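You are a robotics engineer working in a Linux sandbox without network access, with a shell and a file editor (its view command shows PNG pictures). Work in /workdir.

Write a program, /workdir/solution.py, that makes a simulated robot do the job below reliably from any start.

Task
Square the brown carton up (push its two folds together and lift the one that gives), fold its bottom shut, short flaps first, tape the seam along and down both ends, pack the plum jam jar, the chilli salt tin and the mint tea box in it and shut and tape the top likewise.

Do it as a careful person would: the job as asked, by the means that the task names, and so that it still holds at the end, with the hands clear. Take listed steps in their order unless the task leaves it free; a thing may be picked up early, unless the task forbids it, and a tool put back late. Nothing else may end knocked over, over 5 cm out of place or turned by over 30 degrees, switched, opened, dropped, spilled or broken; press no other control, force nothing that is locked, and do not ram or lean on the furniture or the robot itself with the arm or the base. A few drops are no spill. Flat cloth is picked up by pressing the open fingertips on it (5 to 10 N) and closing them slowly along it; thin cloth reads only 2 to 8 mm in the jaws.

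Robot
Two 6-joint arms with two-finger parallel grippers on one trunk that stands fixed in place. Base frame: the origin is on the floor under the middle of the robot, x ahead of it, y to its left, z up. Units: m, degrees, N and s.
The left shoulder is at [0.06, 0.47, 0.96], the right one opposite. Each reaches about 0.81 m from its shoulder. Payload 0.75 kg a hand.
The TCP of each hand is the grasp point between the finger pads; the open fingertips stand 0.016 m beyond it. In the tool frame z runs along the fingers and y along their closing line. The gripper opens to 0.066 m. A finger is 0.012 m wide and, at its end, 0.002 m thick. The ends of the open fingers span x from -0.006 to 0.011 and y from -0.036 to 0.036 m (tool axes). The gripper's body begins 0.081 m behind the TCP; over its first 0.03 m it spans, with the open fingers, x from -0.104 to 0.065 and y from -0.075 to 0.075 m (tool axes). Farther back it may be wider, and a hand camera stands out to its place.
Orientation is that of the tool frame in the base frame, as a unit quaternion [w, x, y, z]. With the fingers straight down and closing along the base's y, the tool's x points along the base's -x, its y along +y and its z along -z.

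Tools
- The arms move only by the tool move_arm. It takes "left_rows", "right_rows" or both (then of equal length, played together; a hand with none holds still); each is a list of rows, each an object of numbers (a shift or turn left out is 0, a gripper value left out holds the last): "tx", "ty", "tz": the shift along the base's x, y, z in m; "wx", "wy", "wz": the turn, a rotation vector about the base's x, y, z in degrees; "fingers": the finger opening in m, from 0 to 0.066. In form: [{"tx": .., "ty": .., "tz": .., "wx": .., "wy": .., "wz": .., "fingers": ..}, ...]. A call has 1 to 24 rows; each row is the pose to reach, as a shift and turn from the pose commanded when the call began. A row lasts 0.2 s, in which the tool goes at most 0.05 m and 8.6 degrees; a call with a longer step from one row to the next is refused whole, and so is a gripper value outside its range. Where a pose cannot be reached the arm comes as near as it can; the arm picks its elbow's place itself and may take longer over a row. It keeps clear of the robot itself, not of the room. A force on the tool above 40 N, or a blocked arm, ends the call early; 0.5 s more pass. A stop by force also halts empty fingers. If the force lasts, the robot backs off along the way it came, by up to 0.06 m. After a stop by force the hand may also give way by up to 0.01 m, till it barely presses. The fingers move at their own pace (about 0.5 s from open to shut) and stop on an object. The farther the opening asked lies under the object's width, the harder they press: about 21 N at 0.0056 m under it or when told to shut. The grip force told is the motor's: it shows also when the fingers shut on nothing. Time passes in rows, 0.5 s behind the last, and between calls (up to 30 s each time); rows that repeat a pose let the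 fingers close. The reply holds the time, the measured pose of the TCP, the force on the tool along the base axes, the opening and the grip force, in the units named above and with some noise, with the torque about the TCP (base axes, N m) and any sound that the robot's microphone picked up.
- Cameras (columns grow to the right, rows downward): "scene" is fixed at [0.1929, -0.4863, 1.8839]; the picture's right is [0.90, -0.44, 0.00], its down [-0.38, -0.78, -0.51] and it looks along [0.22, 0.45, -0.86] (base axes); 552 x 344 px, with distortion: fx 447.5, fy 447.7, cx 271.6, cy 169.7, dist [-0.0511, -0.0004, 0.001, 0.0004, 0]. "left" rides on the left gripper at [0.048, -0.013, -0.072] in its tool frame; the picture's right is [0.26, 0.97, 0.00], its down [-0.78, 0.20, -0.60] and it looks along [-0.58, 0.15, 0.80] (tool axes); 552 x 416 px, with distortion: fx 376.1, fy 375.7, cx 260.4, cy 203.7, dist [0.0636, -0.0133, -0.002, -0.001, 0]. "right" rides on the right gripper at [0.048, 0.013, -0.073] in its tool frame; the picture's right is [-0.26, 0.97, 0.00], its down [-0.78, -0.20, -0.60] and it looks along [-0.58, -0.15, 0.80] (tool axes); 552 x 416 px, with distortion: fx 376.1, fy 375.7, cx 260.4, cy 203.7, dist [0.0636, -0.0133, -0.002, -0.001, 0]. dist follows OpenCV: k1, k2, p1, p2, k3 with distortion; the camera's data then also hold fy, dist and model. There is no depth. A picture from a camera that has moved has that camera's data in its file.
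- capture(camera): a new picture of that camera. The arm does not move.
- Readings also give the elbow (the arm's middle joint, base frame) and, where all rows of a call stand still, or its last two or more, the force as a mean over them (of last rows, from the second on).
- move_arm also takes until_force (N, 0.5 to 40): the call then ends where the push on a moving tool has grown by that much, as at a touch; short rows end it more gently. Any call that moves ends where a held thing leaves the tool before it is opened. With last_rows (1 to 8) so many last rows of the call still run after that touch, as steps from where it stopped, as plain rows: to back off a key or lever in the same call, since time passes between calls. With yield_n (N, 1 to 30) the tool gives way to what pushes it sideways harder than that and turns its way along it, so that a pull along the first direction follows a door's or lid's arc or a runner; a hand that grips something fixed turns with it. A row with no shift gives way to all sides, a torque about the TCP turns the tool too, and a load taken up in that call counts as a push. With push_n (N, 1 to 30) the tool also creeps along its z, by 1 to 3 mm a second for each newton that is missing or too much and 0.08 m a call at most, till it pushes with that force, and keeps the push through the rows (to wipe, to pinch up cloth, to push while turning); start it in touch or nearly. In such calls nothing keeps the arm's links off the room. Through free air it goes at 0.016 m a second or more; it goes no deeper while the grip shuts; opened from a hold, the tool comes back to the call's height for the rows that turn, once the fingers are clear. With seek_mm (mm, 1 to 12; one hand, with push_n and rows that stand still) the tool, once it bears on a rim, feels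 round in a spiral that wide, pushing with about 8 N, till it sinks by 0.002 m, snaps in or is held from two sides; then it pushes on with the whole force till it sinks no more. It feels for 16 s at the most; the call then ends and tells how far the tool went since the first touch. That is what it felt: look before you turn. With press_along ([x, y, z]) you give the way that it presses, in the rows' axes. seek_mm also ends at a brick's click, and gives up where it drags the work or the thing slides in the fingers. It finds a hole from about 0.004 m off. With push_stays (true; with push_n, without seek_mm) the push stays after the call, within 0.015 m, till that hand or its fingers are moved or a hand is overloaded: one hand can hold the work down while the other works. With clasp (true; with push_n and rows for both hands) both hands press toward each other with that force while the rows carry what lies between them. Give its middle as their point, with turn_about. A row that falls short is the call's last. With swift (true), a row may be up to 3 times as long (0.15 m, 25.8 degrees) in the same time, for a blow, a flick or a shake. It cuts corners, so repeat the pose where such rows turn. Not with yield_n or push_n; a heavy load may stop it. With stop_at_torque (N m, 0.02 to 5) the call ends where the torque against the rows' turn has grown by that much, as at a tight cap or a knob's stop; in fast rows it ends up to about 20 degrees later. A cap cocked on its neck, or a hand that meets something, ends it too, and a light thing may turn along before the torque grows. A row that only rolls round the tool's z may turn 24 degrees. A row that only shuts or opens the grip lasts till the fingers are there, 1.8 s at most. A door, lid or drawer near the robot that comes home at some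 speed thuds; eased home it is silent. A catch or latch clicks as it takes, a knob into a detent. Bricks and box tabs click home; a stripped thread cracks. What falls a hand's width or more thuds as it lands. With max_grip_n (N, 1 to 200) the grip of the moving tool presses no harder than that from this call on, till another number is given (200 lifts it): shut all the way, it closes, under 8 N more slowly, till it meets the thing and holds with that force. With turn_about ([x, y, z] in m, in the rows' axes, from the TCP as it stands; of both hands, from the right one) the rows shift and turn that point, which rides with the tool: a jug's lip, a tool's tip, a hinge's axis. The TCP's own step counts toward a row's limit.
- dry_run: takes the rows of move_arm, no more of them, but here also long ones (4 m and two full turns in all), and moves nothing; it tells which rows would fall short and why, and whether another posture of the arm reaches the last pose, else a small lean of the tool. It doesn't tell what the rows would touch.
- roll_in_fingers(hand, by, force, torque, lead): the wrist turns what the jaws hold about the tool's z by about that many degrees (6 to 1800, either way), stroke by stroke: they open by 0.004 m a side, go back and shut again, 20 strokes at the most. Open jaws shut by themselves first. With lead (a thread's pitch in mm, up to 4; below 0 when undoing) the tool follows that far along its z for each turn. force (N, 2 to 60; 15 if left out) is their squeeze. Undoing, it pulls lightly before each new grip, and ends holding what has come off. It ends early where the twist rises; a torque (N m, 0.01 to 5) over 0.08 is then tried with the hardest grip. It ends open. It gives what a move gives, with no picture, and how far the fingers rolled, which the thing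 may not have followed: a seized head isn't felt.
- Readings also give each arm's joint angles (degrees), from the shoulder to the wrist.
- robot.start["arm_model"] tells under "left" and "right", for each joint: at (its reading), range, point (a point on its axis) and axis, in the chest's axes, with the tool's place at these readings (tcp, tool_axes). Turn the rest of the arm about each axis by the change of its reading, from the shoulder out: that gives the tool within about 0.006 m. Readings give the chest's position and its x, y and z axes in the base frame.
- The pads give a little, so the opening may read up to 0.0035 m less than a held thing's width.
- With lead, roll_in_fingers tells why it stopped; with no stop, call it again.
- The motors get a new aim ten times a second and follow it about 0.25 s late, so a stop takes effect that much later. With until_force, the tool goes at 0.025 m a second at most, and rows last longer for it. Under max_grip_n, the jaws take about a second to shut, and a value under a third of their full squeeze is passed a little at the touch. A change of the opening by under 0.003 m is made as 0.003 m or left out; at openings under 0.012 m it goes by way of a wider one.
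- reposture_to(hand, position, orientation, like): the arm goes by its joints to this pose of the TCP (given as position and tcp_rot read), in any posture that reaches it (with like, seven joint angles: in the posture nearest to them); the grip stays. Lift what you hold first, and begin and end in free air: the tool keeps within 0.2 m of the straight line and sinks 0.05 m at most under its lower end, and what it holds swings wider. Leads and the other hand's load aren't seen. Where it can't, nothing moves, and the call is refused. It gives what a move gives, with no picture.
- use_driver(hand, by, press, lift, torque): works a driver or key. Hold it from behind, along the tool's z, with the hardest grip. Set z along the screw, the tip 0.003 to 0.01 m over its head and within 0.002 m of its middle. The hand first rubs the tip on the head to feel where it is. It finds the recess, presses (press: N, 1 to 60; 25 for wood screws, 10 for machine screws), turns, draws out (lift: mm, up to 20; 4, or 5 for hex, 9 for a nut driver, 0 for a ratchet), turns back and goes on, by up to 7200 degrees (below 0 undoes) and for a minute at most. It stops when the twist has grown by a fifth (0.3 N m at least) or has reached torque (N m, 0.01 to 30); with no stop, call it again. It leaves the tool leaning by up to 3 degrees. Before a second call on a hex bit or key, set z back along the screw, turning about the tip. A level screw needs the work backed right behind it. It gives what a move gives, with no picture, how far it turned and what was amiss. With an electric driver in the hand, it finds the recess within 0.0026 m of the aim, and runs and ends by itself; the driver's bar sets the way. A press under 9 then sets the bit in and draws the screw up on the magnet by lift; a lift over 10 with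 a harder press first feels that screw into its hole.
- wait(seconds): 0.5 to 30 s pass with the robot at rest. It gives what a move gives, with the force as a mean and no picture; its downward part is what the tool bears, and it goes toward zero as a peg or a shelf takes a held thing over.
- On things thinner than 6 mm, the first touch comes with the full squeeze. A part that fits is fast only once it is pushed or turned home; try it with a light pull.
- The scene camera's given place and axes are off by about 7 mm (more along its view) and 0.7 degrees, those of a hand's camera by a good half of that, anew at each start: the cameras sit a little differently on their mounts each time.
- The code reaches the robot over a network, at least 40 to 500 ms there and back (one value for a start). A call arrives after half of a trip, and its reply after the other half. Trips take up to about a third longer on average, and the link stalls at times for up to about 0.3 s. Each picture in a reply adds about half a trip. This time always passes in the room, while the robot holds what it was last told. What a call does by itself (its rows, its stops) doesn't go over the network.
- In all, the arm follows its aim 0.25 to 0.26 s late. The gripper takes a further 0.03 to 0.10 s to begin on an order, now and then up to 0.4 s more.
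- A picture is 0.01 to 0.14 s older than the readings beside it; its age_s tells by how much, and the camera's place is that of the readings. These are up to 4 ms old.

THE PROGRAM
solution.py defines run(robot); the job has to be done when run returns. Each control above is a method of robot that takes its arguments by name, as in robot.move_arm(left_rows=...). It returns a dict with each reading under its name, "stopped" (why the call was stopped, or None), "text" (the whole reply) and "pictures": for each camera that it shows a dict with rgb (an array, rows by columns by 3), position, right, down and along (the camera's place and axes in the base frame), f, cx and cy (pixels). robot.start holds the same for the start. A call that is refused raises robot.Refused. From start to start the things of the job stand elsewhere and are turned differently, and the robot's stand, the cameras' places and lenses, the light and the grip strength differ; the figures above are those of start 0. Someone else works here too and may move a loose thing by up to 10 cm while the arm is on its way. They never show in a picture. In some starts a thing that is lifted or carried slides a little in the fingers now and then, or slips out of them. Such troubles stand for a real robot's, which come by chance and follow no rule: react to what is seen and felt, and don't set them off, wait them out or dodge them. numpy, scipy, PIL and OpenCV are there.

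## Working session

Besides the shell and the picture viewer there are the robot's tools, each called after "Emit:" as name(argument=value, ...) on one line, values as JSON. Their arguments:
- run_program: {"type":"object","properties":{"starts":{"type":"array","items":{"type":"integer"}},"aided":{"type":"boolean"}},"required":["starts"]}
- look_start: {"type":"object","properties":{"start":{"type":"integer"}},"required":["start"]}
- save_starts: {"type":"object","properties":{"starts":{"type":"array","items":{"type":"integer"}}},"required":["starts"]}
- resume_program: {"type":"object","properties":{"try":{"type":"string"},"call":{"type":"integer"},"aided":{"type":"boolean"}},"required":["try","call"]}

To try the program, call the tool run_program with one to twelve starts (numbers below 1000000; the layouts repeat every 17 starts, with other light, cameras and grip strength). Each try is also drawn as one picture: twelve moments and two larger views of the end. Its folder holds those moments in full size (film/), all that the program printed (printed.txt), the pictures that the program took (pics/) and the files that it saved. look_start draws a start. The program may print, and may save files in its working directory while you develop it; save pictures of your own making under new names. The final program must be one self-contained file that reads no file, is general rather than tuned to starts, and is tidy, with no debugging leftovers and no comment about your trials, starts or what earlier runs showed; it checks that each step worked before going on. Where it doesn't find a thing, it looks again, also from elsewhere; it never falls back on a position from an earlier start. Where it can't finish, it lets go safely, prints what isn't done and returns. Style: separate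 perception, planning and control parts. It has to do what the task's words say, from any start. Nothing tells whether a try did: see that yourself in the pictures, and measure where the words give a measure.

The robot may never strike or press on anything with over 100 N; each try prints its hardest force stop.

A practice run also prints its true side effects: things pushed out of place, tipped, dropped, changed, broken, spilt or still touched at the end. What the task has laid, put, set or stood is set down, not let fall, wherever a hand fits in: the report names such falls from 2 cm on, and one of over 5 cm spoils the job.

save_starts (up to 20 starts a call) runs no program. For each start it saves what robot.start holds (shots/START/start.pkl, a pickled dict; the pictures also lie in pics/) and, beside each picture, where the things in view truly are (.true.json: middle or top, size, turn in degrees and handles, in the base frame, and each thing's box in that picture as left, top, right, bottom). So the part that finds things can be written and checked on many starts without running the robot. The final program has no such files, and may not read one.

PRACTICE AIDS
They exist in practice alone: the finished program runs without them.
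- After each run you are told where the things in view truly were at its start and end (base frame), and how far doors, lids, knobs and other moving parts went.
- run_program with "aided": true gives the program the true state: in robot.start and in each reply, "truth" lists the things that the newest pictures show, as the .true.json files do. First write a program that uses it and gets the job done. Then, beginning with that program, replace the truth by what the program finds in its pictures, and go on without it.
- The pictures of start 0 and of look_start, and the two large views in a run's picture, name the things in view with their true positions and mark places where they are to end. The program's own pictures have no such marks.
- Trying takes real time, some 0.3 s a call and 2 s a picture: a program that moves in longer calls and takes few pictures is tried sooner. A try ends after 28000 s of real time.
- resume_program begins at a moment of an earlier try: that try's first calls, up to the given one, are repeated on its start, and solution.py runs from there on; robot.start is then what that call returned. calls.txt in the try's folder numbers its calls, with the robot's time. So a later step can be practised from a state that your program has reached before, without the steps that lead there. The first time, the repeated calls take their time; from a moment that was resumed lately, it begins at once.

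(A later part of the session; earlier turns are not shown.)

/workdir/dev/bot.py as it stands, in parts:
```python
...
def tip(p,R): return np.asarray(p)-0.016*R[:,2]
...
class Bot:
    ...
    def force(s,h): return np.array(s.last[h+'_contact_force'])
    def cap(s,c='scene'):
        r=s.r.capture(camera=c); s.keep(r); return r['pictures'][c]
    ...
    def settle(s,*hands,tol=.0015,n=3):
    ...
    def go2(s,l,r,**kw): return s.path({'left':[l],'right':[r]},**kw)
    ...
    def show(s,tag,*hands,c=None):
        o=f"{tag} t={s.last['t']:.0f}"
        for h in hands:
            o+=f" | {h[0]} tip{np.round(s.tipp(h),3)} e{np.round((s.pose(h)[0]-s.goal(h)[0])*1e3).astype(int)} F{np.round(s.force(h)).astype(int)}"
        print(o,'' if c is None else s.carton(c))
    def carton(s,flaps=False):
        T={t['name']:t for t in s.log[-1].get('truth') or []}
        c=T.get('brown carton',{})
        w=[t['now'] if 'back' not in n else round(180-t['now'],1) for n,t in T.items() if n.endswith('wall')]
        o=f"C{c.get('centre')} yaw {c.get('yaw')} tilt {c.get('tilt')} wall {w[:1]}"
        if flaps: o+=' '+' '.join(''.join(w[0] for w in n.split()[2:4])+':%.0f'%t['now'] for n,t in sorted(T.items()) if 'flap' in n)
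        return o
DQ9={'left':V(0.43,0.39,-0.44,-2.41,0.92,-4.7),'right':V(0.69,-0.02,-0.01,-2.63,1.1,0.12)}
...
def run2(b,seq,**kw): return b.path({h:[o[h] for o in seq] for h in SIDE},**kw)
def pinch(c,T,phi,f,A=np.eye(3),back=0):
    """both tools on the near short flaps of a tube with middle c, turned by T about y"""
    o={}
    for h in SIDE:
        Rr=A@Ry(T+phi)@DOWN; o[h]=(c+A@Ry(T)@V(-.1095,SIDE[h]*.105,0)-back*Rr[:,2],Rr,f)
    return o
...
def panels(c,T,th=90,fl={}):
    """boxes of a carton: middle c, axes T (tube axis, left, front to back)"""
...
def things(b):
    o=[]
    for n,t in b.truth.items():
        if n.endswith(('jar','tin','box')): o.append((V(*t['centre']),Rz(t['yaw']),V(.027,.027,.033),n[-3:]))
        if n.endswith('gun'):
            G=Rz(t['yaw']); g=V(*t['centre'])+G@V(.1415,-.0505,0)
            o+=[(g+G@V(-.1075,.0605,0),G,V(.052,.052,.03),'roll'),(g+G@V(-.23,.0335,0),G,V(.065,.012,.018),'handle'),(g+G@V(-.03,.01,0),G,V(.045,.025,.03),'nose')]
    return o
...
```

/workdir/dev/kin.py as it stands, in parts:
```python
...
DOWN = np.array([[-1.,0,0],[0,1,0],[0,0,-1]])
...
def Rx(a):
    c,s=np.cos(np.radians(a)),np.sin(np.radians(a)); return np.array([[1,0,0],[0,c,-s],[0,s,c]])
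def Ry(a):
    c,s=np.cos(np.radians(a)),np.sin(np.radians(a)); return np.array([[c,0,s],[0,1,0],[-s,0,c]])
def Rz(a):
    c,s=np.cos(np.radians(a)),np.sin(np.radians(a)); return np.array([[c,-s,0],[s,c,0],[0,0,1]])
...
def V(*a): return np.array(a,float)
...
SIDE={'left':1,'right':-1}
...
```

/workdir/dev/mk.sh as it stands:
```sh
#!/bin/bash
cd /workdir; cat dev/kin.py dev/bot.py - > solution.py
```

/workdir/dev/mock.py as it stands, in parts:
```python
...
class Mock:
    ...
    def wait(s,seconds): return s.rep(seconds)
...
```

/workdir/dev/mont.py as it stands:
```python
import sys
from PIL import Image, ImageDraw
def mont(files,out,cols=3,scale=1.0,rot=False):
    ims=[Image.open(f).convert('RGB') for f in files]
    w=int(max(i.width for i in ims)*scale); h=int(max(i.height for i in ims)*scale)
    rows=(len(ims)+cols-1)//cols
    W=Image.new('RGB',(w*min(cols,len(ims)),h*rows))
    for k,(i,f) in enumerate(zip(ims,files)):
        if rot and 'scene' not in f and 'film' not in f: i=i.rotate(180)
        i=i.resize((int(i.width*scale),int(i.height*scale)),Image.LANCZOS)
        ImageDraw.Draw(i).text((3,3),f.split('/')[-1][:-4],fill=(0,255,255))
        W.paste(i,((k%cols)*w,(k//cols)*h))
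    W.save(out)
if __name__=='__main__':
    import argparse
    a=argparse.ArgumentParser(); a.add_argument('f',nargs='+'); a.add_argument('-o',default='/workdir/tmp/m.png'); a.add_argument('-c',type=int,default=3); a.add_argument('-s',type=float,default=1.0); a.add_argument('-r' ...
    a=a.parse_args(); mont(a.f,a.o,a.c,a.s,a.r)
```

Emit:
run_program(starts=[9], aided=true)

```text
start 9: the program ran to its end; ended at 73 s after 36 calls; force stops 0; side effects: none; picture: runs/032_start9/film.png
truly, at the start (base frame, m): brown carton middle [0.415, 0.07, 0.742], turned -90.0 degrees; plum jam jar middle [0.583, -0.303, 0.775], turned 97.0 degrees; brown carton inside top [0.372, 0.07, 0.818], turned -90.0 degrees; chilli salt tin middle [0.494, -0.313, 0.77], turned 97.0 degrees; mint tea box middle [0.404, -0.324, 0.777], turned 97.0 degrees; brown carton left bottom flap middle [0.332, 0.1, 0.748], turned to 0.0 degrees (shut 90.0, open 0.0); brown carton front bottom flap middle [0.328, 0.07, 0.742], turned to 0.0 degrees (shut 90.0, open 0.0); brown carton left wall middle [0.415, 0.1, 0.748], turned to 2.0 degrees (shut 90.0, open 0.0); pantry tray middle [0.494, -0.313, 0.746], turned 97.0 degrees; brown carton right wall middle [0.414, -0.11, 0.744], turned to 2.0 degrees (shut 90.0, open 0.0); brown carton left top flap middle [0.497, 0.1, 0.748], turned to 0.0 degrees (shut 90.0, open 0.0); brown carton front top flap middle [0.501, 0.07, 0.742], turned to 0.0 degrees (shut 90.0, open 0.0); brown carton back wall middle [0.414, -0.08, 0.751], turned to 178.0 degrees (shut 90.0, open 0.0); brown carton back bottom flap middle [0.328, -0.08, 0.751], turned to 0.0 degrees (shut 90.0, open 0.0); brown carton back top flap middle [0.501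, -0.08, 0.751], turned to 0.0 degrees (shut 90.0, open 0.0); red tape gun middle [0.456, 0.35, 0.769], turned 0.0 degrees
truly, at the end (base frame, m): brown carton middle [0.474, 0.062, 0.742], turned -92.0 degrees; plum jam jar middle [0.583, -0.303, 0.775], turned 97.0 degrees; brown carton inside top [0.432, 0.064, 0.818], turned -92.0 degrees; chilli salt tin middle [0.494, -0.313, 0.77], turned 97.0 degrees; brown carton back bottom flap middle [0.388, 0.072, 0.895], turned to 0.0 degrees (shut 90.0, open 0.0); brown carton front bottom flap middle [0.388, 0.065, 0.742], turned to 0.0 degrees (shut 90.0, open 0.0); brown carton right bottom flap middle [0.388, -0.038, 0.819], turned to 0.0 degrees (shut 90.0, open 0.0); brown carton right wall middle [0.47, -0.041, 0.819], turned to 92.5 degrees (shut 90.0, open 0.0); brown carton left bottom flap middle [0.396, 0.175, 0.819], turned to 0.1 degrees (shut 90.0, open 0.0); brown carton back wall middle [0.474, 0.069, 0.895], turned to 87.5 degrees (shut 90.0, open 0.0); brown carton right top flap middle [0.553, -0.044, 0.819], turned to -0.0 degrees (shut 90.0, open 0.0); brown carton left wall middle [0.478, 0.172, 0.819], turned to 92.5 degrees (shut 90.0, open 0.0); brown carton back top flap middle [0.561, 0.066, 0.895], turned to 0.0 degrees (shut 90.0, open 0.0); brown carton front top flap middle [0.56, 0.059, 0.742], turned to 0.0 degrees (shut 90.0, open 0.0); brown carton left top flap middle [0.561, 0.169, 0.819], turned to 0.0 degrees (shut 90.0, open 0.0); pantry tray middle [0.494, -0.313, 0.746], turned 97.0 degrees
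truly, parts that move: brown carton left bottom flap turns from 90 (shut) to 0 (open) degrees: 0 at the start, 0 to 0.1 on the way, 0.1 at the end; brown carton front bottom flap turns from 90 (shut) to 0 (open) degrees: 0 at the start, 0 to 0 on the way, 0 at the end; brown carton left wall turns from 90 (shut) to 0 (open) degrees: 2 at the start, 2 to 135 on the way, 92.5 at the end; brown carton right wall turns from 90 (shut) to 0 (open) degrees: 2 at the start, 2 to 135 on the way, 92.5 at the end; brown carton left top flap turns from 90 (shut) to 0 (open) degrees: 0 at the start, 0 to 0 on the way, 0 at the end; brown carton front top flap turns from 90 (shut) to 0 (open) degrees: 0 at the start, 0 to 0 on the way, 0 at the end; brown carton back wall turns from 90 (shut) to 0 (open) degrees: 178 at the start, 45 to 178 on the way, 87.5 at the end; brown carton back bottom flap turns from 90 (shut) to 0 (open) degrees: 0 at the start, 0 to 0 on the way, 0 at the end
C[0.47, 0.053, 0.742] yaw -90.0 tilt 0 wall [2.0]
pin t=24 | l tip[0.351 0.063 0.744] e[-1  0 -1] F[-2  2  8] C[0.474, 0.052, 0.742] yaw -91.0 tilt 0 wall [2.0] bb:0 bt:0 fb:-0 ft:0 lb:0 lt:0
under t=26 | l tip[0.352 0.063 0.744] e[-1  0 -1] F[-2  2  9] | r tip[ 0.427 -0.177  0.75 ] e[-3  1  1] F[-3 -6  3] C[0.475, 0.053, 0.742] yaw -91.0 tilt 0 wall [2.0]
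a8 t=28 | l tip[0.352 0.063 0.744] e[-1  0 -1] F[-3  3  8] | r tip[ 0.427 -0.176  0.764] e[-2  1 -1] F[ 1 -3 -2] C[0.475, 0.053, 0.742] yaw -91.0 tilt 0 wall [7.3]
a15 t=30 | l tip[0.352 0.063 0.744] e[-1  0 -1] F[-3  3 10] | r tip[ 0.428 -0.173  0.782] e[-2  0 -2] F[ 0 -3 -3] C[0.475, 0.053, 0.742] yaw -91.0 tilt 0 wall [14.2]
a30 t=34 | l tip[0.352 0.063 0.744] e[ 0  0 -1] F[-3  3  9] | r tip[ 0.428 -0.16   0.818] e[-1 -1 -2] F[ 1 -3 -3] C[0.475, 0.054, 0.742] yaw -91.0 tilt 0 wall [28.8]
a60 t=38 | l tip[0.353 0.064 0.744] e[ 0  1 -1] F[-3  3  9] | r tip[ 0.431 -0.104  0.875] e[ 1 -2  1] F[ 1 -2 -1] C[0.476, 0.055, 0.742] yaw -90.0 tilt 0 wall [59.7]
a90 t=42 | l tip[0.353 0.064 0.744] e[ 0  1 -1] F[-2  2 10] | r tip[ 0.431 -0.036  0.895] e[ 1 -2  0] F[-2 -3  0] C[0.476, 0.055, 0.742] yaw -90.0 tilt 0 wall [89.7]
over t=61 | l tip[0.353 0.064 0.744] e[ 1  1 -1] F[-1  2  9] | r tip[0.432 0.054 0.854] e[ 2 -4 -3] F[-3 -4  2] C[0.476, 0.055, 0.742] yaw -90.0 tilt 0 wall [135.0]
off t=66 C[0.475, 0.057, 0.742] yaw -91.0 tilt 0 wall [135.0]
rel t=72 | r tip[ 0.429 -0.081  0.93 ] e[-1  0  0] F[ 3  2 -2] C[0.474, 0.062, 0.742] yaw -92.0 tilt 0 wall [92.5]
```

```bash
cd /workdir; cat >> dev/bot.py <<'EOF'
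def cpose(b):
    T={n[13:]:t for n,t in {t['name']:t for t in b.log[-1]['truth']}.items() if n.startswith('brown carton ')}
    return {k:(t['centre'],t.get('axis'),t.get('now')) for k,t in T.items()}
EOF
dev/mk.sh <<'EOF'
@guarded
def run(robot,S):
    b=S['b']=Bot(robot,DQ9,'032_start9')
    T=b.truth; c=V(.474,.0655,.819); A=Rz(-2); b.obst=panels(c,A)+things(b); b.f={L:0,R:.05}
    b.go2((V(.29,.14,.89),None,0),(V(.34,-.10,.95),None,.05)); b.go2((V(.29,.178,.88),Ry(-50)@DOWN,.05),(V(.30,-.06,.9),Ry(-50)@DOWN,.05)); b.cap()
    run2(b,[pinch(c,0,-62,.05,A,back=.05)]); b.settle(L,R)
    run2(b,[pinch(c,0,-62,.05,A)],speed=.015); run2(b,[pinch(c,0,-62,0,A)]); b.show('pinch',L,R); b.obst=things(b)
    c1=V(c[0]-.02,.03,.88); c2=V(.345,.0,.885)
    run2(b,[pinch(c1,0,-62,0)],speed=.02); b.cap(); b.show('up',L,R,c=0)
    run2(b,[pinch(c1+(c2-c1)*k,90*k,-62,0) for k in np.linspace(0,1,10)[1:]]); b.cap(); b.show('turned',L,R,c=0)
    c2[2]=.8635
    run2(b,[pinch(c2,90,-62,0)],speed=.01); b.cap(); b.show('down',L,R,c=1); b.obst=panels(c2,Ry(90))
    run2(b,[pinch(c2,90,-62,.04)],speed=.01); run2(b,[pinch(c2+V(0,0,.035),90,-75,.04)]); b.cap(); b.show('free',c=1)
EOF
python3 dev/mock.py 9 032
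```

```text
MOCK: t=80 line 276 close l-finger-lb:-0 r-finger-rb:-0
mock done, t=89
```

Emit:
resume_program(try="032_start9", call=36, aided=true)

```text
start 9: the program ran to its end; ended at 97 s after 16 calls; force stops 0; side effects: none; picture: runs/033_start9/film.png
truly, at the start (base frame, m): brown carton middle [0.415, 0.07, 0.742], turned -90.0 degrees; plum jam jar middle [0.583, -0.303, 0.775], turned 97.0 degrees; brown carton inside top [0.372, 0.07, 0.818], turned -90.0 degrees; chilli salt tin middle [0.494, -0.313, 0.77], turned 97.0 degrees; mint tea box middle [0.404, -0.324, 0.777], turned 97.0 degrees; brown carton left bottom flap middle [0.332, 0.1, 0.748], turned to 0.0 degrees (shut 90.0, open 0.0); brown carton front bottom flap middle [0.328, 0.07, 0.742], turned to 0.0 degrees (shut 90.0, open 0.0); brown carton left wall middle [0.415, 0.1, 0.748], turned to 2.0 degrees (shut 90.0, open 0.0); pantry tray middle [0.494, -0.313, 0.746], turned 97.0 degrees; brown carton right wall middle [0.414, -0.11, 0.744], turned to 2.0 degrees (shut 90.0, open 0.0); brown carton left top flap middle [0.497, 0.1, 0.748], turned to 0.0 degrees (shut 90.0, open 0.0); brown carton front top flap middle [0.501, 0.07, 0.742], turned to 0.0 degrees (shut 90.0, open 0.0); brown carton back wall middle [0.414, -0.08, 0.751], turned to 178.0 degrees (shut 90.0, open 0.0); brown carton back bottom flap middle [0.328, -0.08, 0.751], turned to 0.0 degrees (shut 90.0, open 0.0); brown carton back top flap middle [0.501, -0.08, 0.751], turned to 0.0 degrees (shut 90.0, open 0.0); red tape gun middle [0.456, 0.35, 0.769], turned 0.0 degrees
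truly, at the end (base frame, m): brown carton middle [0.271, -0.001, 0.864], turned -89.0 degrees; plum jam jar middle [0.583, -0.303, 0.775], turned 97.0 degrees; brown carton inside top [0.348, 0.0, 0.906], turned -89.0 degrees; chilli salt tin middle [0.494, -0.313, 0.77], turned 97.0 degrees; mint tea box middle [0.404, -0.324, 0.777], turned 97.0 degrees; brown carton right bottom flap middle [0.35, -0.107, 0.946], turned to 1.1 degrees (shut 90.0, open 0.0); brown carton left bottom flap middle [0.346, 0.105, 0.946], turned to 1.1 degrees (shut 90.0, open 0.0); brown carton back bottom flap middle [0.425, -0.002, 0.95], turned to 0.0 degrees (shut 90.0, open 0.0); brown carton front bottom flap middle [0.271, -0.001, 0.95], turned to 0.0 degrees (shut 90.0, open 0.0); brown carton right wall middle [0.35, -0.108, 0.864], turned to 88.5 degrees (shut 90.0, open 0.0); brown carton left wall middle [0.347, 0.106, 0.864], turned to 88.5 degrees (shut 90.0, open 0.0); brown carton back wall middle [0.425, -0.002, 0.864], turned to 91.5 degrees (shut 90.0, open 0.0); brown carton right top flap middle [0.35, -0.108, 0.782], turned to -0.0 degrees (shut 90.0, open 0.0); brown carton left top flap middle [0.347, 0.106, 0.782], turned to 0.0 degrees (shut 90.0, open 0.0); brown carton back top flap middle [0.424, -0.002, 0.778], turned to 1.0 degrees (shut 90.0, open 0.0); brown carton front top flap middle [0.272, -0.001, 0.778], turned to 1.4 degrees (shut 90.0, open 0.0)
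truly, parts that move: brown carton left bottom flap turns from 90 (shut) to 0 (open) degrees: 0 at the start, 0 to 1.8 on the way, 1.1 at the end; brown carton front bottom flap turns from 90 (shut) to 0 (open) degrees: 0 at the start, 0 to 0 on the way, 0 at the end; brown carton left wall turns from 90 (shut) to 0 (open) degrees: 2 at the start, 2 to 135 on the way, 88.5 at the end; brown carton right wall turns from 90 (shut) to 0 (open) degrees: 2 at the start, 2 to 135 on the way, 88.5 at the end; brown carton left top flap turns from 90 (shut) to 0 (open) degrees: 0 at the start, 0 to 0 on the way, 0 at the end; brown carton front top flap turns from 90 (shut) to 0 (open) degrees: 0 at the start, 0 to 1.4 on the way, 1.4 at the end; brown carton back wall turns from 90 (shut) to 0 (open) degrees: 178 at the start, 45 to 178 on the way, 91.5 at the end; brown carton back bottom flap turns from 90 (shut) to 0 (open) degrees: 0 at the start, 0 to 0 on the way, 0 at the end
pinch t=84 | l tip[0.386 0.176 0.811] e[3 2 0] F[-1  3  2] | r tip[ 0.379 -0.036  0.812] e[4 0 0] F[-1 -3  3] 
up t=86 | l tip[0.363 0.139 0.872] e[ 4  4 -1] F[ 1  1 -3] | r tip[ 0.362 -0.076  0.871] e[ 3  0 -2] F[ 1  2 -1] C[0.457, 0.03, 0.801] yaw -90.0 tilt 0 wall [90.2]
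turned t=91 | l tip[0.339 0.109 0.979] e[ 1  4 -1] F[-5  4 -2] | r tip[ 0.337 -0.107  0.978] e[ 0 -1 -2] F[-4 -5 -1] C[0.269, 0.0, 0.887] yaw -89.0 tilt 90 wall [89.5]
down t=93 | l tip[0.34  0.109 0.959] e[3 3 0] F[ 2 -2  5] | r tip[ 0.339 -0.107  0.957] e[ 2 -2 -2] F[0 0 2] C[0.271, 0.0, 0.865] yaw -89.0 tilt 90 wall [88.6] bb:0 bt:1 fb:0 ft:1 lb:1 lt:0 rb:1
free t=96 C[0.271, -0.001, 0.864] yaw -89.0 tilt 90 wall [88.5] bb:0 bt:1 fb:0 ft:1 lb:1 lt:0 rb:1
```

```bash
cd /workdir; cat >> dev/bot.py <<'EOF'
def fpt(hinge,out,a,r,off=.004):
    a=np.radians(a); return hinge+r*(Z*np.cos(a)-out*np.sin(a))+off*(out*np.cos(a)+Z*np.sin(a))
def flaps(b,e='bottom'):
    T={t['name']:t for t in b.log[-1].get('truth') or []}
    return ' '.join(n.split()[2][0]+':%.0f'%t['now'] for n,t in sorted(T.items()) if e+' flap' in n)
EOF
dev/mk.sh <<'EOF'
@guarded
def run(robot,S):
    b=S['b']=Bot(robot,DQ9,'033_start9')
    c=V(.348,-.001,.864); b.obst=[p for p in panels(c,Ry(90)) if p[3] not in('lb','rb')]+things(b); b.f={L:.04,R:.04}
    def sf(a,r=.04,off=.004):
        o={}
        for h in SIDE:
            s=SIDE[h]; Rr=Rx(-s*np.interp(a,[0,90],[32,12]))@DOWN; o[h]=(tip(fpt(c+V(0,s*.107,.0445),V(0,s,0),a,r,off),Rr),Rr,0)
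        return o
    b.go2((V(.33,.16,1.01),None,.04),(V(.33,-.16,1.01),None,.04))
    run2(b,[sf(0,.09,.03),sf(0,.045,.012)]); b.settle(L,R); a=0
    for top in (45,0,90,20,120,50,140,70):
        run2(b,[sf(k) for k in np.linspace(a,top,7)[1:]],speed=.012); a=top; b.cap(); b.show('a%d'%a,L,R); print('    ',flaps(b),'|',flaps(b,'top'),b.carton())
EOF
python3 dev/mock.py 9 033
```

```text
MOCK: t=112 line 287 close l-finger-l:3 r-finger-r:3
mock done, t=116
```

Emit:
resume_program(try="033_start9", call=52, aided=true)

```text
start 9: the program ran to its end; ended at 127 s after 20 calls; force stops 0; side effects: carton left bottom is still touched; carton right bottom is still touched; picture: runs/034_start9/film.png
truly, at the start (base frame, m): brown carton middle [0.415, 0.07, 0.742], turned -90.0 degrees; plum jam jar middle [0.583, -0.303, 0.775], turned 97.0 degrees; brown carton inside top [0.372, 0.07, 0.818], turned -90.0 degrees; chilli salt tin middle [0.494, -0.313, 0.77], turned 97.0 degrees; mint tea box middle [0.404, -0.324, 0.777], turned 97.0 degrees; brown carton left bottom flap middle [0.332, 0.1, 0.748], turned to 0.0 degrees (shut 90.0, open 0.0); brown carton front bottom flap middle [0.328, 0.07, 0.742], turned to 0.0 degrees (shut 90.0, open 0.0); brown carton left wall middle [0.415, 0.1, 0.748], turned to 2.0 degrees (shut 90.0, open 0.0); pantry tray middle [0.494, -0.313, 0.746], turned 97.0 degrees; brown carton right wall middle [0.414, -0.11, 0.744], turned to 2.0 degrees (shut 90.0, open 0.0); brown carton left top flap middle [0.497, 0.1, 0.748], turned to 0.0 degrees (shut 90.0, open 0.0); brown carton front top flap middle [0.501, 0.07, 0.742], turned to 0.0 degrees (shut 90.0, open 0.0); brown carton back wall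 middle [0.414, -0.08, 0.751], turned to 178.0 degrees (shut 90.0, open 0.0); brown carton back bottom flap middle [0.328, -0.08, 0.751], turned to 0.0 degrees (shut 90.0, open 0.0); brown carton back top flap middle [0.501, -0.08, 0.751], turned to 0.0 degrees (shut 90.0, open 0.0); red tape gun middle [0.456, 0.35, 0.769], turned 0.0 degrees
truly, at the end (base frame, m): brown carton middle [0.27, -0.001, 0.864], turned -89.0 degrees; plum jam jar middle [0.583, -0.303, 0.775], turned 97.0 degrees; brown carton inside top [0.347, 0.001, 0.906], turned -89.0 degrees; chilli salt tin middle [0.494, -0.313, 0.77], turned 97.0 degrees; mint tea box middle [0.404, -0.324, 0.777], turned 97.0 degrees; brown carton right bottom flap middle [0.35, -0.073, 0.922], turned to 68.4 degrees (shut 90.0, open 0.0); brown carton left bottom flap middle [0.344, 0.07, 0.922], turned to 68.5 degrees (shut 90.0, open 0.0); brown carton right wall middle [0.35, -0.108, 0.864], turned to 88.3 degrees (shut 90.0, open 0.0); brown carton left wall middle [0.344, 0.106, 0.864], turned to 88.3 degrees (shut 90.0, open 0.0); brown carton back bottom flap middle [0.424, -0.002, 0.95], turned to 0.0 degrees (shut 90.0, open 0.0); brown carton front bottom flap middle [0.27, -0.001, 0.95], turned to 0.0 degrees (shut 90.0, open 0.0); brown carton back wall middle [0.424, -0.002, 0.864], turned to 91.7 degrees (shut 90.0, open 0.0); brown carton right top flap middle [0.349, -0.108, 0.782], turned to -0.0 degrees (shut 90.0, open 0.0); brown carton left top flap middle [0.344, 0.106, 0.782], turned to 0.0 degrees (shut 90.0, open 0.0); brown carton back top flap middle [0.423, -0.002, 0.778], turned to 0.7 degrees (shut 90.0, open 0.0); brown carton front top flap middle [0.271, -0.001, 0.778],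 turned to 2.0 degrees (shut 90.0, open 0.0)
truly, parts that move: brown carton left bottom flap turns from 90 (shut) to 0 (open) degrees: 0 at the start, 0 to 125.8 on the way, 68.5 at the end; brown carton front bottom flap turns from 90 (shut) to 0 (open) degrees: 0 at the start, 0 to 0 on the way, 0 at the end; brown carton left wall turns from 90 (shut) to 0 (open) degrees: 2 at the start, 2 to 88.5 on the way, 88.3 at the end; brown carton right wall turns from 90 (shut) to 0 (open) degrees: 2 at the start, 2 to 92.5 on the way, 88.3 at the end; brown carton left top flap turns from 90 (shut) to 0 (open) degrees: 0 at the start, 0 to 0 on the way, 0 at the end; brown carton front top flap turns from 90 (shut) to 0 (open) degrees: 0 at the start, -1 to 2.3 on the way, 2 at the end; brown carton back wall turns from 90 (shut) to 0 (open) degrees: 178 at the start, 87.5 to 178 on the way, 91.7 at the end; brown carton back bottom flap turns from 90 (shut) to 0 (open) degrees: 0 at the start, 0 to 0 on the way, 0 at the end
a45 t=106 | l tip[0.355 0.089 0.941] e[7 8 2] F[-3  7  2] | r tip[ 0.355 -0.088  0.943] e[ 7 -6  3] F[-3 -8  3] 
     b:0 f:0 l:36 r:35 | b:5 f:-0 r:-0 C[0.277, -0.001, 0.864] yaw -89.0 tilt 90 wall [88.5]
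a0 t=108 | l tip[0.347 0.109 0.949] e[-1 -2  1] F[ 2 -3  0] | r tip[ 0.348 -0.11   0.95 ] e[0 2 2] F[2 2 1] 
     b:0 f:0 l:16 r:16 | b:1 f:2 l:0 r:-0 C[0.272, -0.001, 0.864] yaw -89.0 tilt 90 wall [88.3]
a90 t=111 | l tip[0.353 0.071 0.916] e[5 5 4] F[-3  6  3] | r tip[ 0.353 -0.071  0.918] e[ 5 -3  6] F[-2 -6  5] 
     b:0 f:0 l:82 r:80 | b:4 f:-1 r:-0 C[0.276, -0.001, 0.864] yaw -89.0 tilt 90 wall [88.3]
a20 t=114 | l tip[0.346 0.095 0.948] e[-2 -1  1] F[ 3 -2  1] | r tip[ 0.348 -0.096  0.949] e[0 2 1] F[2 3 0] 
     b:0 f:0 l:42 r:41 | b:1 f:1 r:-0 C[0.271, -0.001, 0.864] yaw -89.0 tilt 90 wall [88.3]
a120 t=117 | l tip[0.351 0.069 0.898] e[3 0 6] F[0 1 6] | r tip[ 0.351 -0.07   0.899] e[3 2 7] F[ 1 -2  6] 
     b:0 f:0 l:110 r:110 | b:3 f:0 r:-0 C[0.274, -0.001, 0.864] yaw -89.0 tilt 90 wall [88.4]
a50 t=120 | l tip[0.347 0.076 0.938] e[-1 -2  0] F[ 3 -4  1] | r tip[ 0.348 -0.078  0.939] e[0 2 2] F[2 3 1] 
     b:0 f:0 l:58 r:58 | b:1 f:2 r:-0 C[0.271, -0.001, 0.864] yaw -89.0 tilt 90 wall [88.3]
a140 t=123 | l tip[0.349 0.073 0.887] e[ 1 -4  6] F[ 3 -4  4] | r tip[ 0.349 -0.073  0.887] e[1 6 7] F[3 4 3] 
     b:0 f:0 l:126 r:126 | b:1 f:2 r:-0 C[0.271, -0.001, 0.864] yaw -89.0 tilt 90 wall [88.3]
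a70 t=126 | l tip[0.347 0.068 0.927] e[-1 -1  1] F[ 3 -4  0] | r tip[ 0.347 -0.069  0.928] e[-1  3  2] F[2 3 0] 
     b:0 f:0 l:68 r:68 | b:1 f:2 r:-0 C[0.27, -0.001, 0.864] yaw -89.0 tilt 90 wall [88.3]
```

```bash
cd /workdir; for r in runs/0{05,06,07,08,09,10,11,12,13,14,15,16,17,18}*; do echo $r $(ls $r/pics/*left.png 2>/dev/null| wc -l) $(ls $r/pics/*right.png 2>/dev/null| wc -l) $(grep -c gun <(sed -n '/^def run/,$p' $r/solution.py)); done; ls tmp | head -30
```

```text
runs/005_start3 2 2 0
runs/006_start3 1 1 0
runs/007_start3 1 1 0
runs/008_start3 4 4 0
runs/009_start3 2 2 0
runs/010_start3 0 0 0
runs/011_start9 17 17 0
runs/012_start9 2 1 0
runs/013_start9 1 1 0
runs/014_start9 10 1 2
runs/015_start9 13 1 7
runs/016_start9 2 6 3
runs/017_start9 0 2 5
runs/018_start9 1 1 0
a.png
b.png
cal1.pkl
cal1b.pkl
m.png
mocksed: can't read runs/013_start9/solution.py: No such file or directory
```

```bash
cd /workdir; python3 dev/mont.py -r $(ls runs/014_start9/pics/*left.png | sed -n '2,7p') -c 3 -s 0.9 -o tmp/a.png; python3 dev/mont.py -r $(ls runs/016_start9/pics/*right.png | sed -n '1,6p') -c 3 -s 0.9 -o tmp/b.png
```

```text
(no output)
```

View /workdir/tmp/a.png

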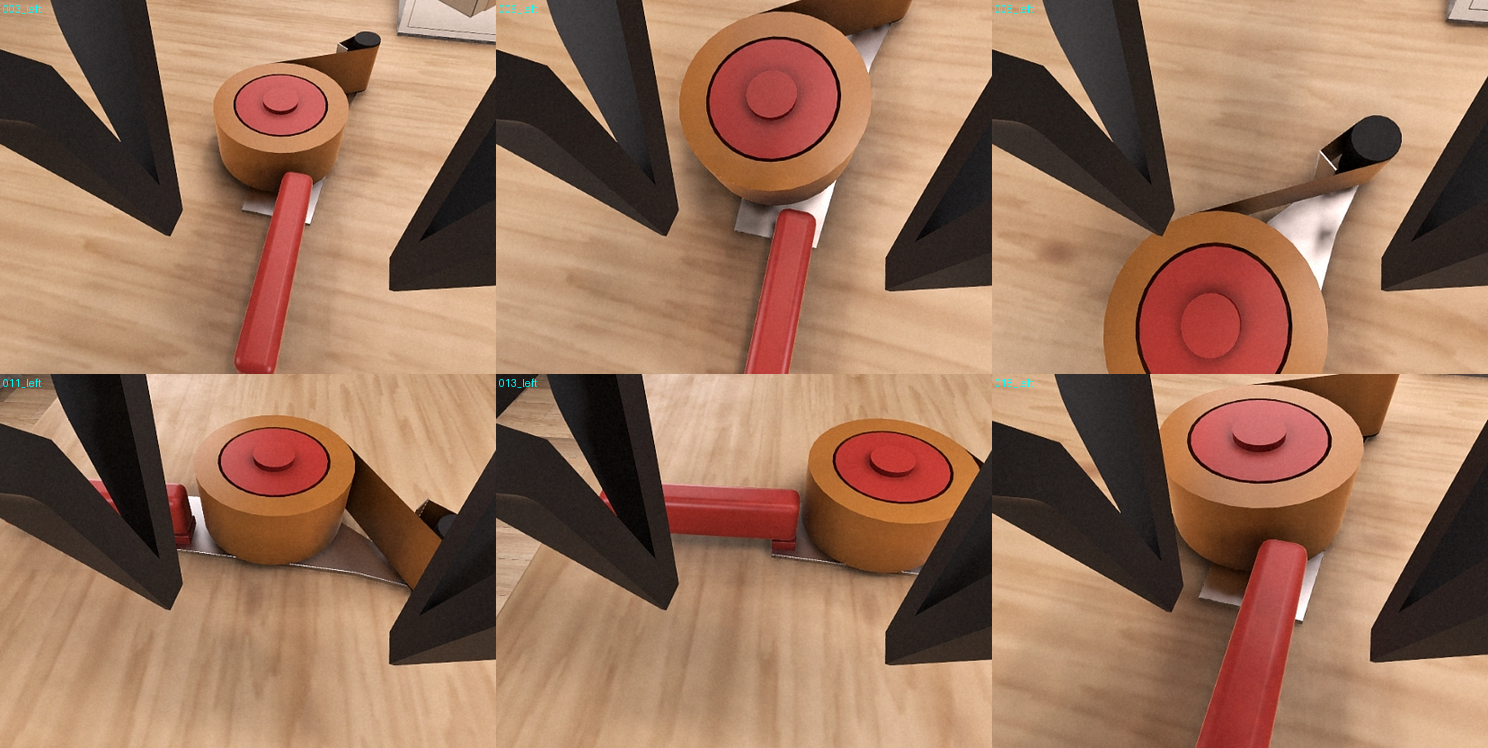

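View /workdir/tmp/b.png

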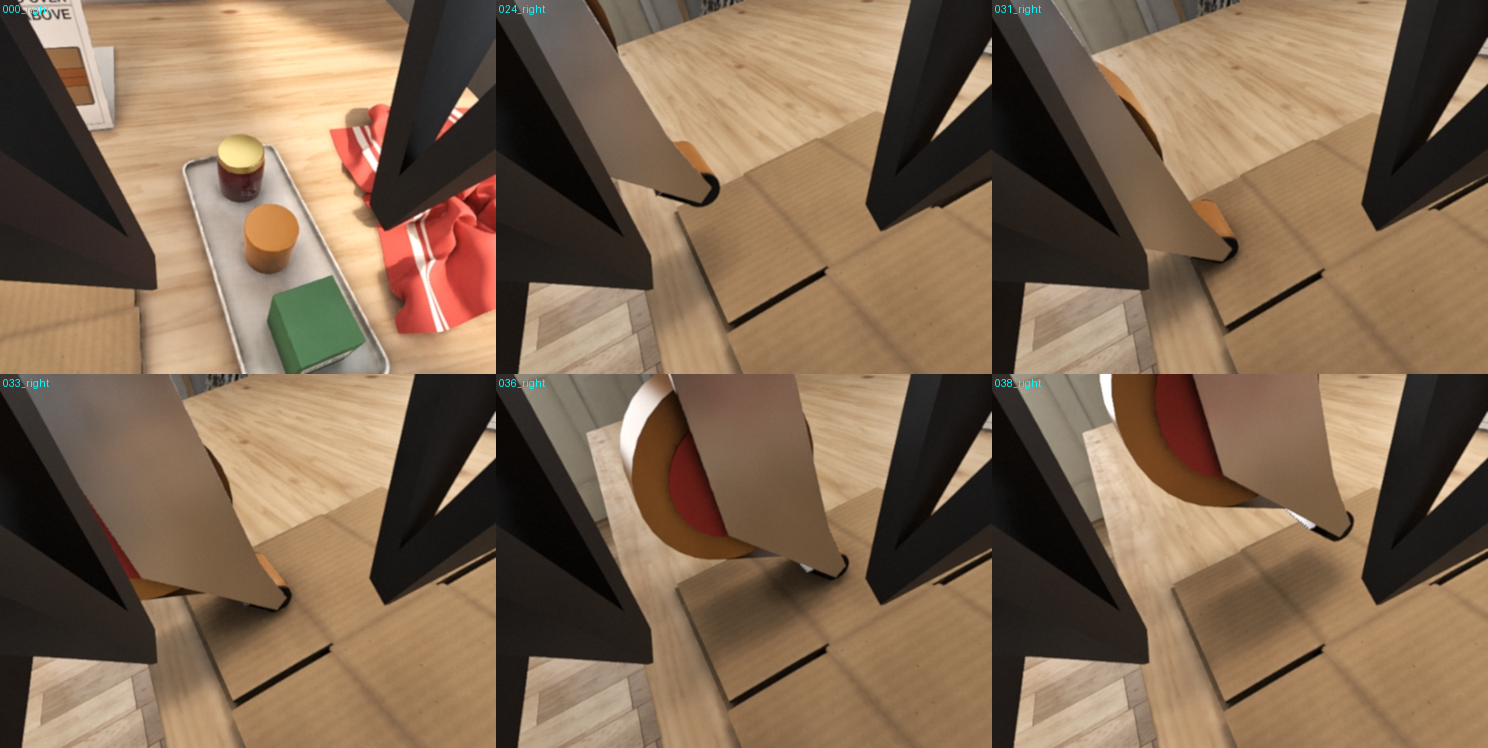

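```bash
cd /workdir; dev/mk.sh <<'EOF'
@guarded
def run(robot,S):
    b=S['b']=Bot(robot,DQ9,'034_start9')
    c=V(.347,-.001,.864); b.obst=[p for p in panels(c,Ry(90)) if p[3] not in('lb','rb')]+things(b)
    def lf(a,r=.06,off=.006):
        o={}
        for h in SIDE:
            s=SIDE[h]; out=V(-s,0,0); Rr=Rx(-s*35)@Ry(-s*np.interp(a,[0,90],[15,0]))@DOWN; o[h]=(tip(fpt(c+out*.077+V(0,s*.025,.0485),out,a,r,off),Rr),Rr,0)
        return o
    b.go2((V(.347,.085,1.02),None,0),(V(.347,-.085,1.02),None,0))
    run2(b,[lf(0,.10,.02)]); run2(b,[lf(0,.06,.012)]); b.settle(L,R); a=0; b.obst=[]; b.cap(); print('    ',flaps(b))
    for top in (15,30,50,70,92):
        run2(b,[lf(k) for k in np.linspace(a,top,4)[1:]],speed=.01); a=top; b.cap(); b.show('a%d'%a,L,R); print('    ',flaps(b),'|',flaps(b,'top'),b.carton())
    b.wait(15)
    run2(b,[lf(k) for k in np.linspace(a,30,4)[1:]],speed=.01); b.cap(); print('    ',flaps(b),'|',flaps(b,'top'),b.carton())
EOF
python3 dev/mock.py 9 034
```

```text
mock done, t=154
```

Emit:
resume_program(try="034_start9", call=72, aided=true)

```text
start 9: the program ran to its end; ended at 165 s after 18 calls; force stops 0; side effects: carton back bottom is still touched; carton front bottom is still touched; picture: runs/035_start9/film.png
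truly, at the start (base frame, m): brown carton middle [0.415, 0.07, 0.742], turned -90.0 degrees; plum jam jar middle [0.583, -0.303, 0.775], turned 97.0 degrees; brown carton inside top [0.372, 0.07, 0.818], turned -90.0 degrees; chilli salt tin middle [0.494, -0.313, 0.77], turned 97.0 degrees; mint tea box middle [0.404, -0.324, 0.777], turned 97.0 degrees; brown carton left bottom flap middle [0.332, 0.1, 0.748], turned to 0.0 degrees (shut 90.0, open 0.0); brown carton front bottom flap middle [0.328, 0.07, 0.742], turned to 0.0 degrees (shut 90.0, open 0.0); brown carton left wall middle [0.415, 0.1, 0.748], turned to 2.0 degrees (shut 90.0, open 0.0); pantry tray middle [0.494, -0.313, 0.746], turned 97.0 degrees; brown carton right wall middle [0.414, -0.11, 0.744], turned to 2.0 degrees (shut 90.0, open 0.0); brown carton left top flap middle [0.497, 0.1, 0.748], turned to 0.0 degrees (shut 90.0, open 0.0); brown carton front top flap middle [0.501, 0.07, 0.742], turned to 0.0 degrees (shut 90.0, open 0.0); brown carton back wall middle [0.414, -0.08, 0.751], turned to 178.0 degrees (shut 90.0, open 0.0); brown carton back bottom flap middle [0.328, -0.08, 0.751], turned to 0.0 degrees (shut 90.0, open 0.0); brown carton back top flap middle [0.501, -0.08, 0.751], turned to 0.0 degrees (shut 90.0, open 0.0); red tape gun middle [0.456, 0.35, 0.769], turned 0.0 degrees
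truly, at the end (base frame, m): plum jam jar middle [0.583, -0.303, 0.775], turned 97.0 degrees; brown carton inside top [0.353, -0.013, 0.907], turned -113.0 degrees; chilli salt tin middle [0.494, -0.313, 0.77], turned 97.0 degrees; mint tea box middle [0.404, -0.324, 0.777], turned 97.0 degrees; brown carton back bottom flap middle [0.419, -0.041, 0.953], turned to 7.1 degrees (shut 90.0, open 0.0); brown carton front bottom flap middle [0.286, 0.016, 0.95], turned to 7.1 degrees (shut 90.0, open 0.0); brown carton left bottom flap middle [0.381, 0.053, 0.924], turned to 67.9 degrees (shut 90.0, open 0.0); brown carton back wall middle [0.425, -0.043, 0.867], turned to 90.1 degrees (shut 90.0, open 0.0); brown carton right bottom flap middle [0.325, -0.079, 0.924], turned to 67.9 degrees (shut 90.0, open 0.0); brown carton left wall middle [0.396, 0.085, 0.865], turned to 89.9 degrees (shut 90.0, open 0.0); brown carton back top flap middle [0.427, -0.044, 0.78], turned to -1.0 degrees (shut 90.0, open 0.0); brown carton front top flap middle [0.287, 0.015, 0.778], turned to 2.9 degrees (shut 90.0, open 0.0); brown carton left top flap middle [0.397, 0.085, 0.783], turned to 0.0 degrees (shut 90.0, open 0.0); pantry tray middle [0.494, -0.313, 0.746], turned 97.0 degrees; leaflet middle [0.805, 0.05, 0.873], turned -90.0 degrees; red tape gun middle [0.456, 0.35, 0.769], turned 0.0 degrees
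truly, parts that move: brown carton left bottom flap turns from 90 (shut) to 0 (open) degrees: 0 at the start, 0 to 125.8 on the way, 67.9 at the end; brown carton front bottom flap turns from 90 (shut) to 0 (open) degrees: 0 at the start, 0 to 7.4 on the way, 7.1 at the end; brown carton left wall turns from 90 (shut) to 0 (open) degrees: 2 at the start, 2 to 90 on the way, 89.9 at the end; brown carton right wall turns from 90 (shut) to 0 (open) degrees: 2 at the start, 2 to 90 on the way, 89.9 at the end; brown carton left top flap turns from 90 (shut) to 0 (open) degrees: 0 at the start, 0 to 0 on the way, 0 at the end; brown carton front top flap turns from 90 (shut) to 0 (open) degrees: 0 at the start, -5.7 to 2.9 on the way, 2.9 at the end; brown carton back wall turns from 90 (shut) to 0 (open) degrees: 178 at the start, 90 to 178 on the way, 90.1 at the end; brown carton back bottom flap turns from 90 (shut) to 0 (open) degrees: 0 at the start, 0 to 7.2 on the way, 7.1 at the end
     b:0 f:0 l:68 r:68
a15 t=135 | l tip[0.272 0.022 0.969] e[-7 -2 -3] F[-4  2 -1] | r tip[ 0.422 -0.03   0.973] e[ 7 -4  1] F[6 3 1] 
     b:4 f:4 l:68 r:68 | b:1 f:1 l:0 r:-0 CNone yaw None tilt None wall [88.9]
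a30 t=137 | l tip[0.278 0.019 0.964] e[-17  -5  -4] F[-9  4  0] | r tip[ 0.42  -0.039  0.97 ] e[ 20 -13   2] F[10  1  2] 
     b:7 f:7 l:68 r:68 | b:1 f:1 l:0 r:-0 CNone yaw None tilt None wall [89.9]
a50 t=139 | l tip[0.282 0.012 0.959] e[-29 -12   4] F[-16  10   7] | r tip[ 0.423 -0.051  0.965] e[ 40 -25   9] F[16 -1  4] 
     b:7 f:7 l:68 r:68 | b:2 f:-1 l:0 r:-0 CNone yaw None tilt None wall [89.9]
a70 t=142 | l tip[0.289 0.006 0.959] e[-34 -18  20] F[-19  16  17] | r tip[ 0.431 -0.06   0.963] e[ 59 -34  24] F[20 -2  8] 
     b:7 f:7 l:68 r:68 | b:7 f:-6 l:0 r:-0 CNone yaw None tilt None wall [89.9]
   ! 143.8 ['stopped in row 3 (right hand): the arm was blocked (hand on something outside); the commanded pose is now the measured one']
a92 t=144 | l tip[0.289 0.    0.951] e[-1  0  0] F[ 0 -1  1] | r tip[ 0.436 -0.065  0.963] e[ 0 -1 -1] F[-1 -3  0] 
     b:7 f:7 l:68 r:68 | b:2 f:-1 l:0 r:-0 CNone yaw None tilt None wall [89.9]
     b:7 f:7 l:68 r:68 | b:-1 f:3 l:0 r:-0 CNone yaw None tilt None wall [89.9]
```

```bash
cd /workdir; dev/mk.sh <<'EOF'
@guarded
def run(robot,S):
    b=S['b']=Bot(robot,DQ9,'033_start9')
    c=V(.348,-.001,.864); b.obst=[p for p in panels(c,Ry(90)) if p[3] not in('lb','rb')]+things(b); b.f={L:.04,R:.04}
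    def sf(a,r=.05,off=.002):
        o={}
        for h in SIDE:
            s=SIDE[h]; Rr=Rx(-s*np.interp(a,[0,90,120,170],[32,15,12,0]))@Ry(-8)@DOWN; o[h]=(tip(fpt(c+V(0,s*.107,.0445),V(0,s,0),a,np.interp(a,[110,150],[r,.035]),off),Rr),Rr,0)
        return o
    b.go2((V(.33,.16,1.01),None,.04),(V(.33,-.16,1.01),None,.04))
    run2(b,[sf(0,.09,.03),sf(0,.045,.012)]); b.settle(L,R); a=[0]
    def to(t,n=5): run2(b,[sf(k) for k in np.linspace(a[0],t,n)[1:]],speed=.02); a[0]=t
    def tell(tag): b.cap(); print(tag,'t=%.0f'%b.last['t'],flaps(b),np.round(b.force(L)))
    for hold in (0,10,30,90):
        to(105)
        while hold>0: b.wait(min(30,hold)); hold-=30
        tell('down'); to(35); tell('   up')
    for k in range(5): to(105,3); to(45,3)
    tell('cycled')
    b.wait(30); tell('rested')
    for t in (150,175): to(t,7); tell('deep'); to(50); tell('   up')
EOF
python3 dev/mock.py 9 033
```

```text
MOCK: t=102 line 289 close l-cam-fb:1 r-cam-fb:1 l-r-hands:7
MOCK: t=104 line 291 close l-cam-fb:1 r-cam-fb:1 l-r-hands:12
MOCK: t=105 line 289 close l-cam-fb:1 r-cam-fb:1 l-r-hands:7
MOCK: t=116 line 291 close l-cam-fb:1 r-cam-fb:1 l-r-hands:12
MOCK: t=118 line 289 close l-cam-fb:1 r-cam-fb:1 l-r-hands:7
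MOCK: t=149 line 291 close l-cam-fb:1 r-cam-fb:1 l-r-hands:12
MOCK: t=150 line 289 close l-cam-fb:1 r-cam-fb:1 l-r-hands:7
MOCK: t=241 line 291 close l-cam-fb:1 r-cam-fb:1 l-r-hands:12
MOCK: t=243 line 292 close l-cam-fb:1 r-cam-fb:1 l-r-hands:7
MOCK: t=244 line 292 close l-cam-fb:1 r-cam-fb:1
MOCK: t=245 line 292 close l-cam-fb:1 r-cam-fb:1 l-r-hands:7
MOCK: t=247 line 292 close l-cam-fb:1 r-cam-fb:1
MOCK: t=248 line 292 close l-cam-fb:1 r-cam-fb:1 l-r-hands:7
MOCK: t=249 line 292 close l-cam-fb:1 r-cam-fb:1
MOCK: t=251 line 292 close l-cam-fb:1 r-cam-fb:1 l-r-hands:7
MOCK: t=252 line 292 close l-cam-fb:1 r-cam-fb:1
MOCK: t=253 line 292 close l-cam-fb:1 r-cam-fb:1 l-r-hands:7
MOCK: t=254 line 292 close l-cam-fb:1 r-cam-fb:1
MOCK: t=286 line 295 close l-cam-fb:-1 r-cam-fb:-1 l-r-hands:8 l-finger-l:-1 r-finger-r:-1
MOCK: t=287 line 295 close l-cam-fb:-1 r-cam-fb:-1 l-r-hands:7
MOCK: t=289 line 295 close l-cam-fb:-1 r-cam-fb:-1 l-r-hands:9 l-finger-l:-2 r-finger-r:-2
MOCK: t=291 line 295 close l-cam-fb:-1 l-finger-l:1 r-cam-fb:-1 r-finger-r:1 l-r-hands:10
mock done, t=293
```

Emit:
resume_program(try="033_start9", call=52, aided=true)

```text
start 9: the program ran to its end; ended at 319 s after 45 calls; force stops 0; side effects: none; picture: runs/036_start9/film.png
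truly, at the start (base frame, m): brown carton middle [0.415, 0.07, 0.742], turned -90.0 degrees; plum jam jar middle [0.583, -0.303, 0.775], turned 97.0 degrees; brown carton inside top [0.372, 0.07, 0.818], turned -90.0 degrees; chilli salt tin middle [0.494, -0.313, 0.77], turned 97.0 degrees; mint tea box middle [0.404, -0.324, 0.777], turned 97.0 degrees; brown carton left bottom flap middle [0.332, 0.1, 0.748], turned to 0.0 degrees (shut 90.0, open 0.0); brown carton front bottom flap middle [0.328, 0.07, 0.742], turned to 0.0 degrees (shut 90.0, open 0.0); brown carton left wall middle [0.415, 0.1, 0.748], turned to 2.0 degrees (shut 90.0, open 0.0); pantry tray middle [0.494, -0.313, 0.746], turned 97.0 degrees; brown carton right wall middle [0.414, -0.11, 0.744], turned to 2.0 degrees (shut 90.0, open 0.0); brown carton left top flap middle [0.497, 0.1, 0.748], turned to 0.0 degrees (shut 90.0, open 0.0); brown carton front top flap middle [0.501, 0.07, 0.742], turned to 0.0 degrees (shut 90.0, open 0.0); brown carton back wall middle [0.414, -0.08, 0.751], turned to 178.0 degrees (shut 90.0, open 0.0); brown carton back bottom flap middle [0.328, -0.08, 0.751], turned to 0.0 degrees (shut 90.0, open 0.0); brown carton back top flap middle [0.501, -0.08, 0.751], turned to 0.0 degrees (shut 90.0, open 0.0); red tape gun middle [0.456, 0.35, 0.769], turned 0.0 degrees
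truly, at the end (base frame, m): brown carton middle [0.258, 0.0, 0.864], turned -89.0 degrees; plum jam jar middle [0.583, -0.303, 0.775], turned 97.0 degrees; brown carton inside top [0.335, 0.001, 0.906], turned -89.0 degrees; chilli salt tin middle [0.494, -0.313, 0.77], turned 97.0 degrees; mint tea box middle [0.404, -0.324, 0.777], turned 97.0 degrees; brown carton right bottom flap middle [0.337, -0.071, 0.912], turned to 84.1 degrees (shut 90.0, open 0.0); brown carton left bottom flap middle [0.332, 0.067, 0.911], turned to 85.1 degrees (shut 90.0, open 0.0); brown carton back bottom flap middle [0.411, -0.005, 0.95], turned to 0.0 degrees (shut 90.0, open 0.0); brown carton left wall middle [0.334, 0.105, 0.864], turned to 87.4 degrees (shut 90.0, open 0.0); brown carton right wall middle [0.336, -0.109, 0.864], turned to 87.4 degrees (shut 90.0, open 0.0); brown carton front bottom flap middle [0.257, 0.0, 0.95], turned to -0.8 degrees (shut 90.0, open 0.0); brown carton back wall middle [0.411, -0.005, 0.864], turned to 92.6 degrees (shut 90.0, open 0.0); brown carton left top flap middle [0.334, 0.105, 0.782], turned to -0.0 degrees (shut 90.0, open 0.0); brown carton back top flap middle [0.411, -0.005, 0.778], turned to 1.3 degrees (shut 90.0, open 0.0); brown carton front top flap middle [0.258, 0.0, 0.778], turned to 1.0 degrees (shut 90.0, open 0.0); pantry tray middle [0.494, -0.313, 0.746], turned 97.0 degrees
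truly, parts that move: brown carton left bottom flap turns from 90 (shut) to 0 (open) degrees: 0 at the start, 0 to 155.2 on the way, 85.1 at the end; brown carton front bottom flap turns from 90 (shut) to 0 (open) degrees: 0 at the start, -0.9 to 0 on the way, -0.8 at the end; brown carton left wall turns from 90 (shut) to 0 (open) degrees: 2 at the start, 2 to 88.5 on the way, 87.4 at the end; brown carton right wall turns from 90 (shut) to 0 (open) degrees: 2 at the start, 2 to 88.5 on the way, 87.4 at the end; brown carton left top flap turns from 90 (shut) to 0 (open) degrees: 0 at the start, 0 to 0 on the way, -0 at the end; brown carton front top flap turns from 90 (shut) to 0 (open) degrees: 0 at the start, 0 to 2.9 on the way, 1 at the end; brown carton back wall turns from 90 (shut) to 0 (open) degrees: 178 at the start, 91.5 to 178 on the way, 92.6 at the end; brown carton back bottom flap turns from 90 (shut) to 0 (open) degrees: 0 at the start, 0 to 0 on the way, 0 at the end
down t=105 b:0 f:-0 l:102 r:103 [-2.  5.  3.]
   up t=107 b:0 f:-0 l:54 r:54 [ 3. -4. -0.]
down t=120 b:0 f:-1 l:103 r:103 [-1.  3.  4.]
   up t=123 b:0 f:-1 l:61 r:61 [ 2. -4. -0.]
down t=156 b:0 f:-1 l:103 r:104 [-1.  2.  4.]
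   up t=159 b:0 f:-1 l:62 r:62 [ 2. -4.  0.]
down t=254 b:0 f:-1 l:104 r:104 [0. 2. 4.]
   up t=256 b:0 f:-1 l:62 r:62 [ 2. -4.  0.]
cycled t=275 b:0 f:-1 l:63 r:62 [ 2. -5. -0.]
rested t=306 b:0 f:-1 l:63 r:62 [ 1. -0.  0.]
deep t=309 b:0 f:-1 l:141 r:135 [-2. -1.  2.]
   up t=312 b:0 f:-1 l:76 r:73 [ 2. -3.  0.]
deep t=315 b:0 f:-1 l:155 r:154 [-0. -5.  1.]
   up t=318 b:0 f:-1 l:85 r:84 [ 2. -3.  0.]
```

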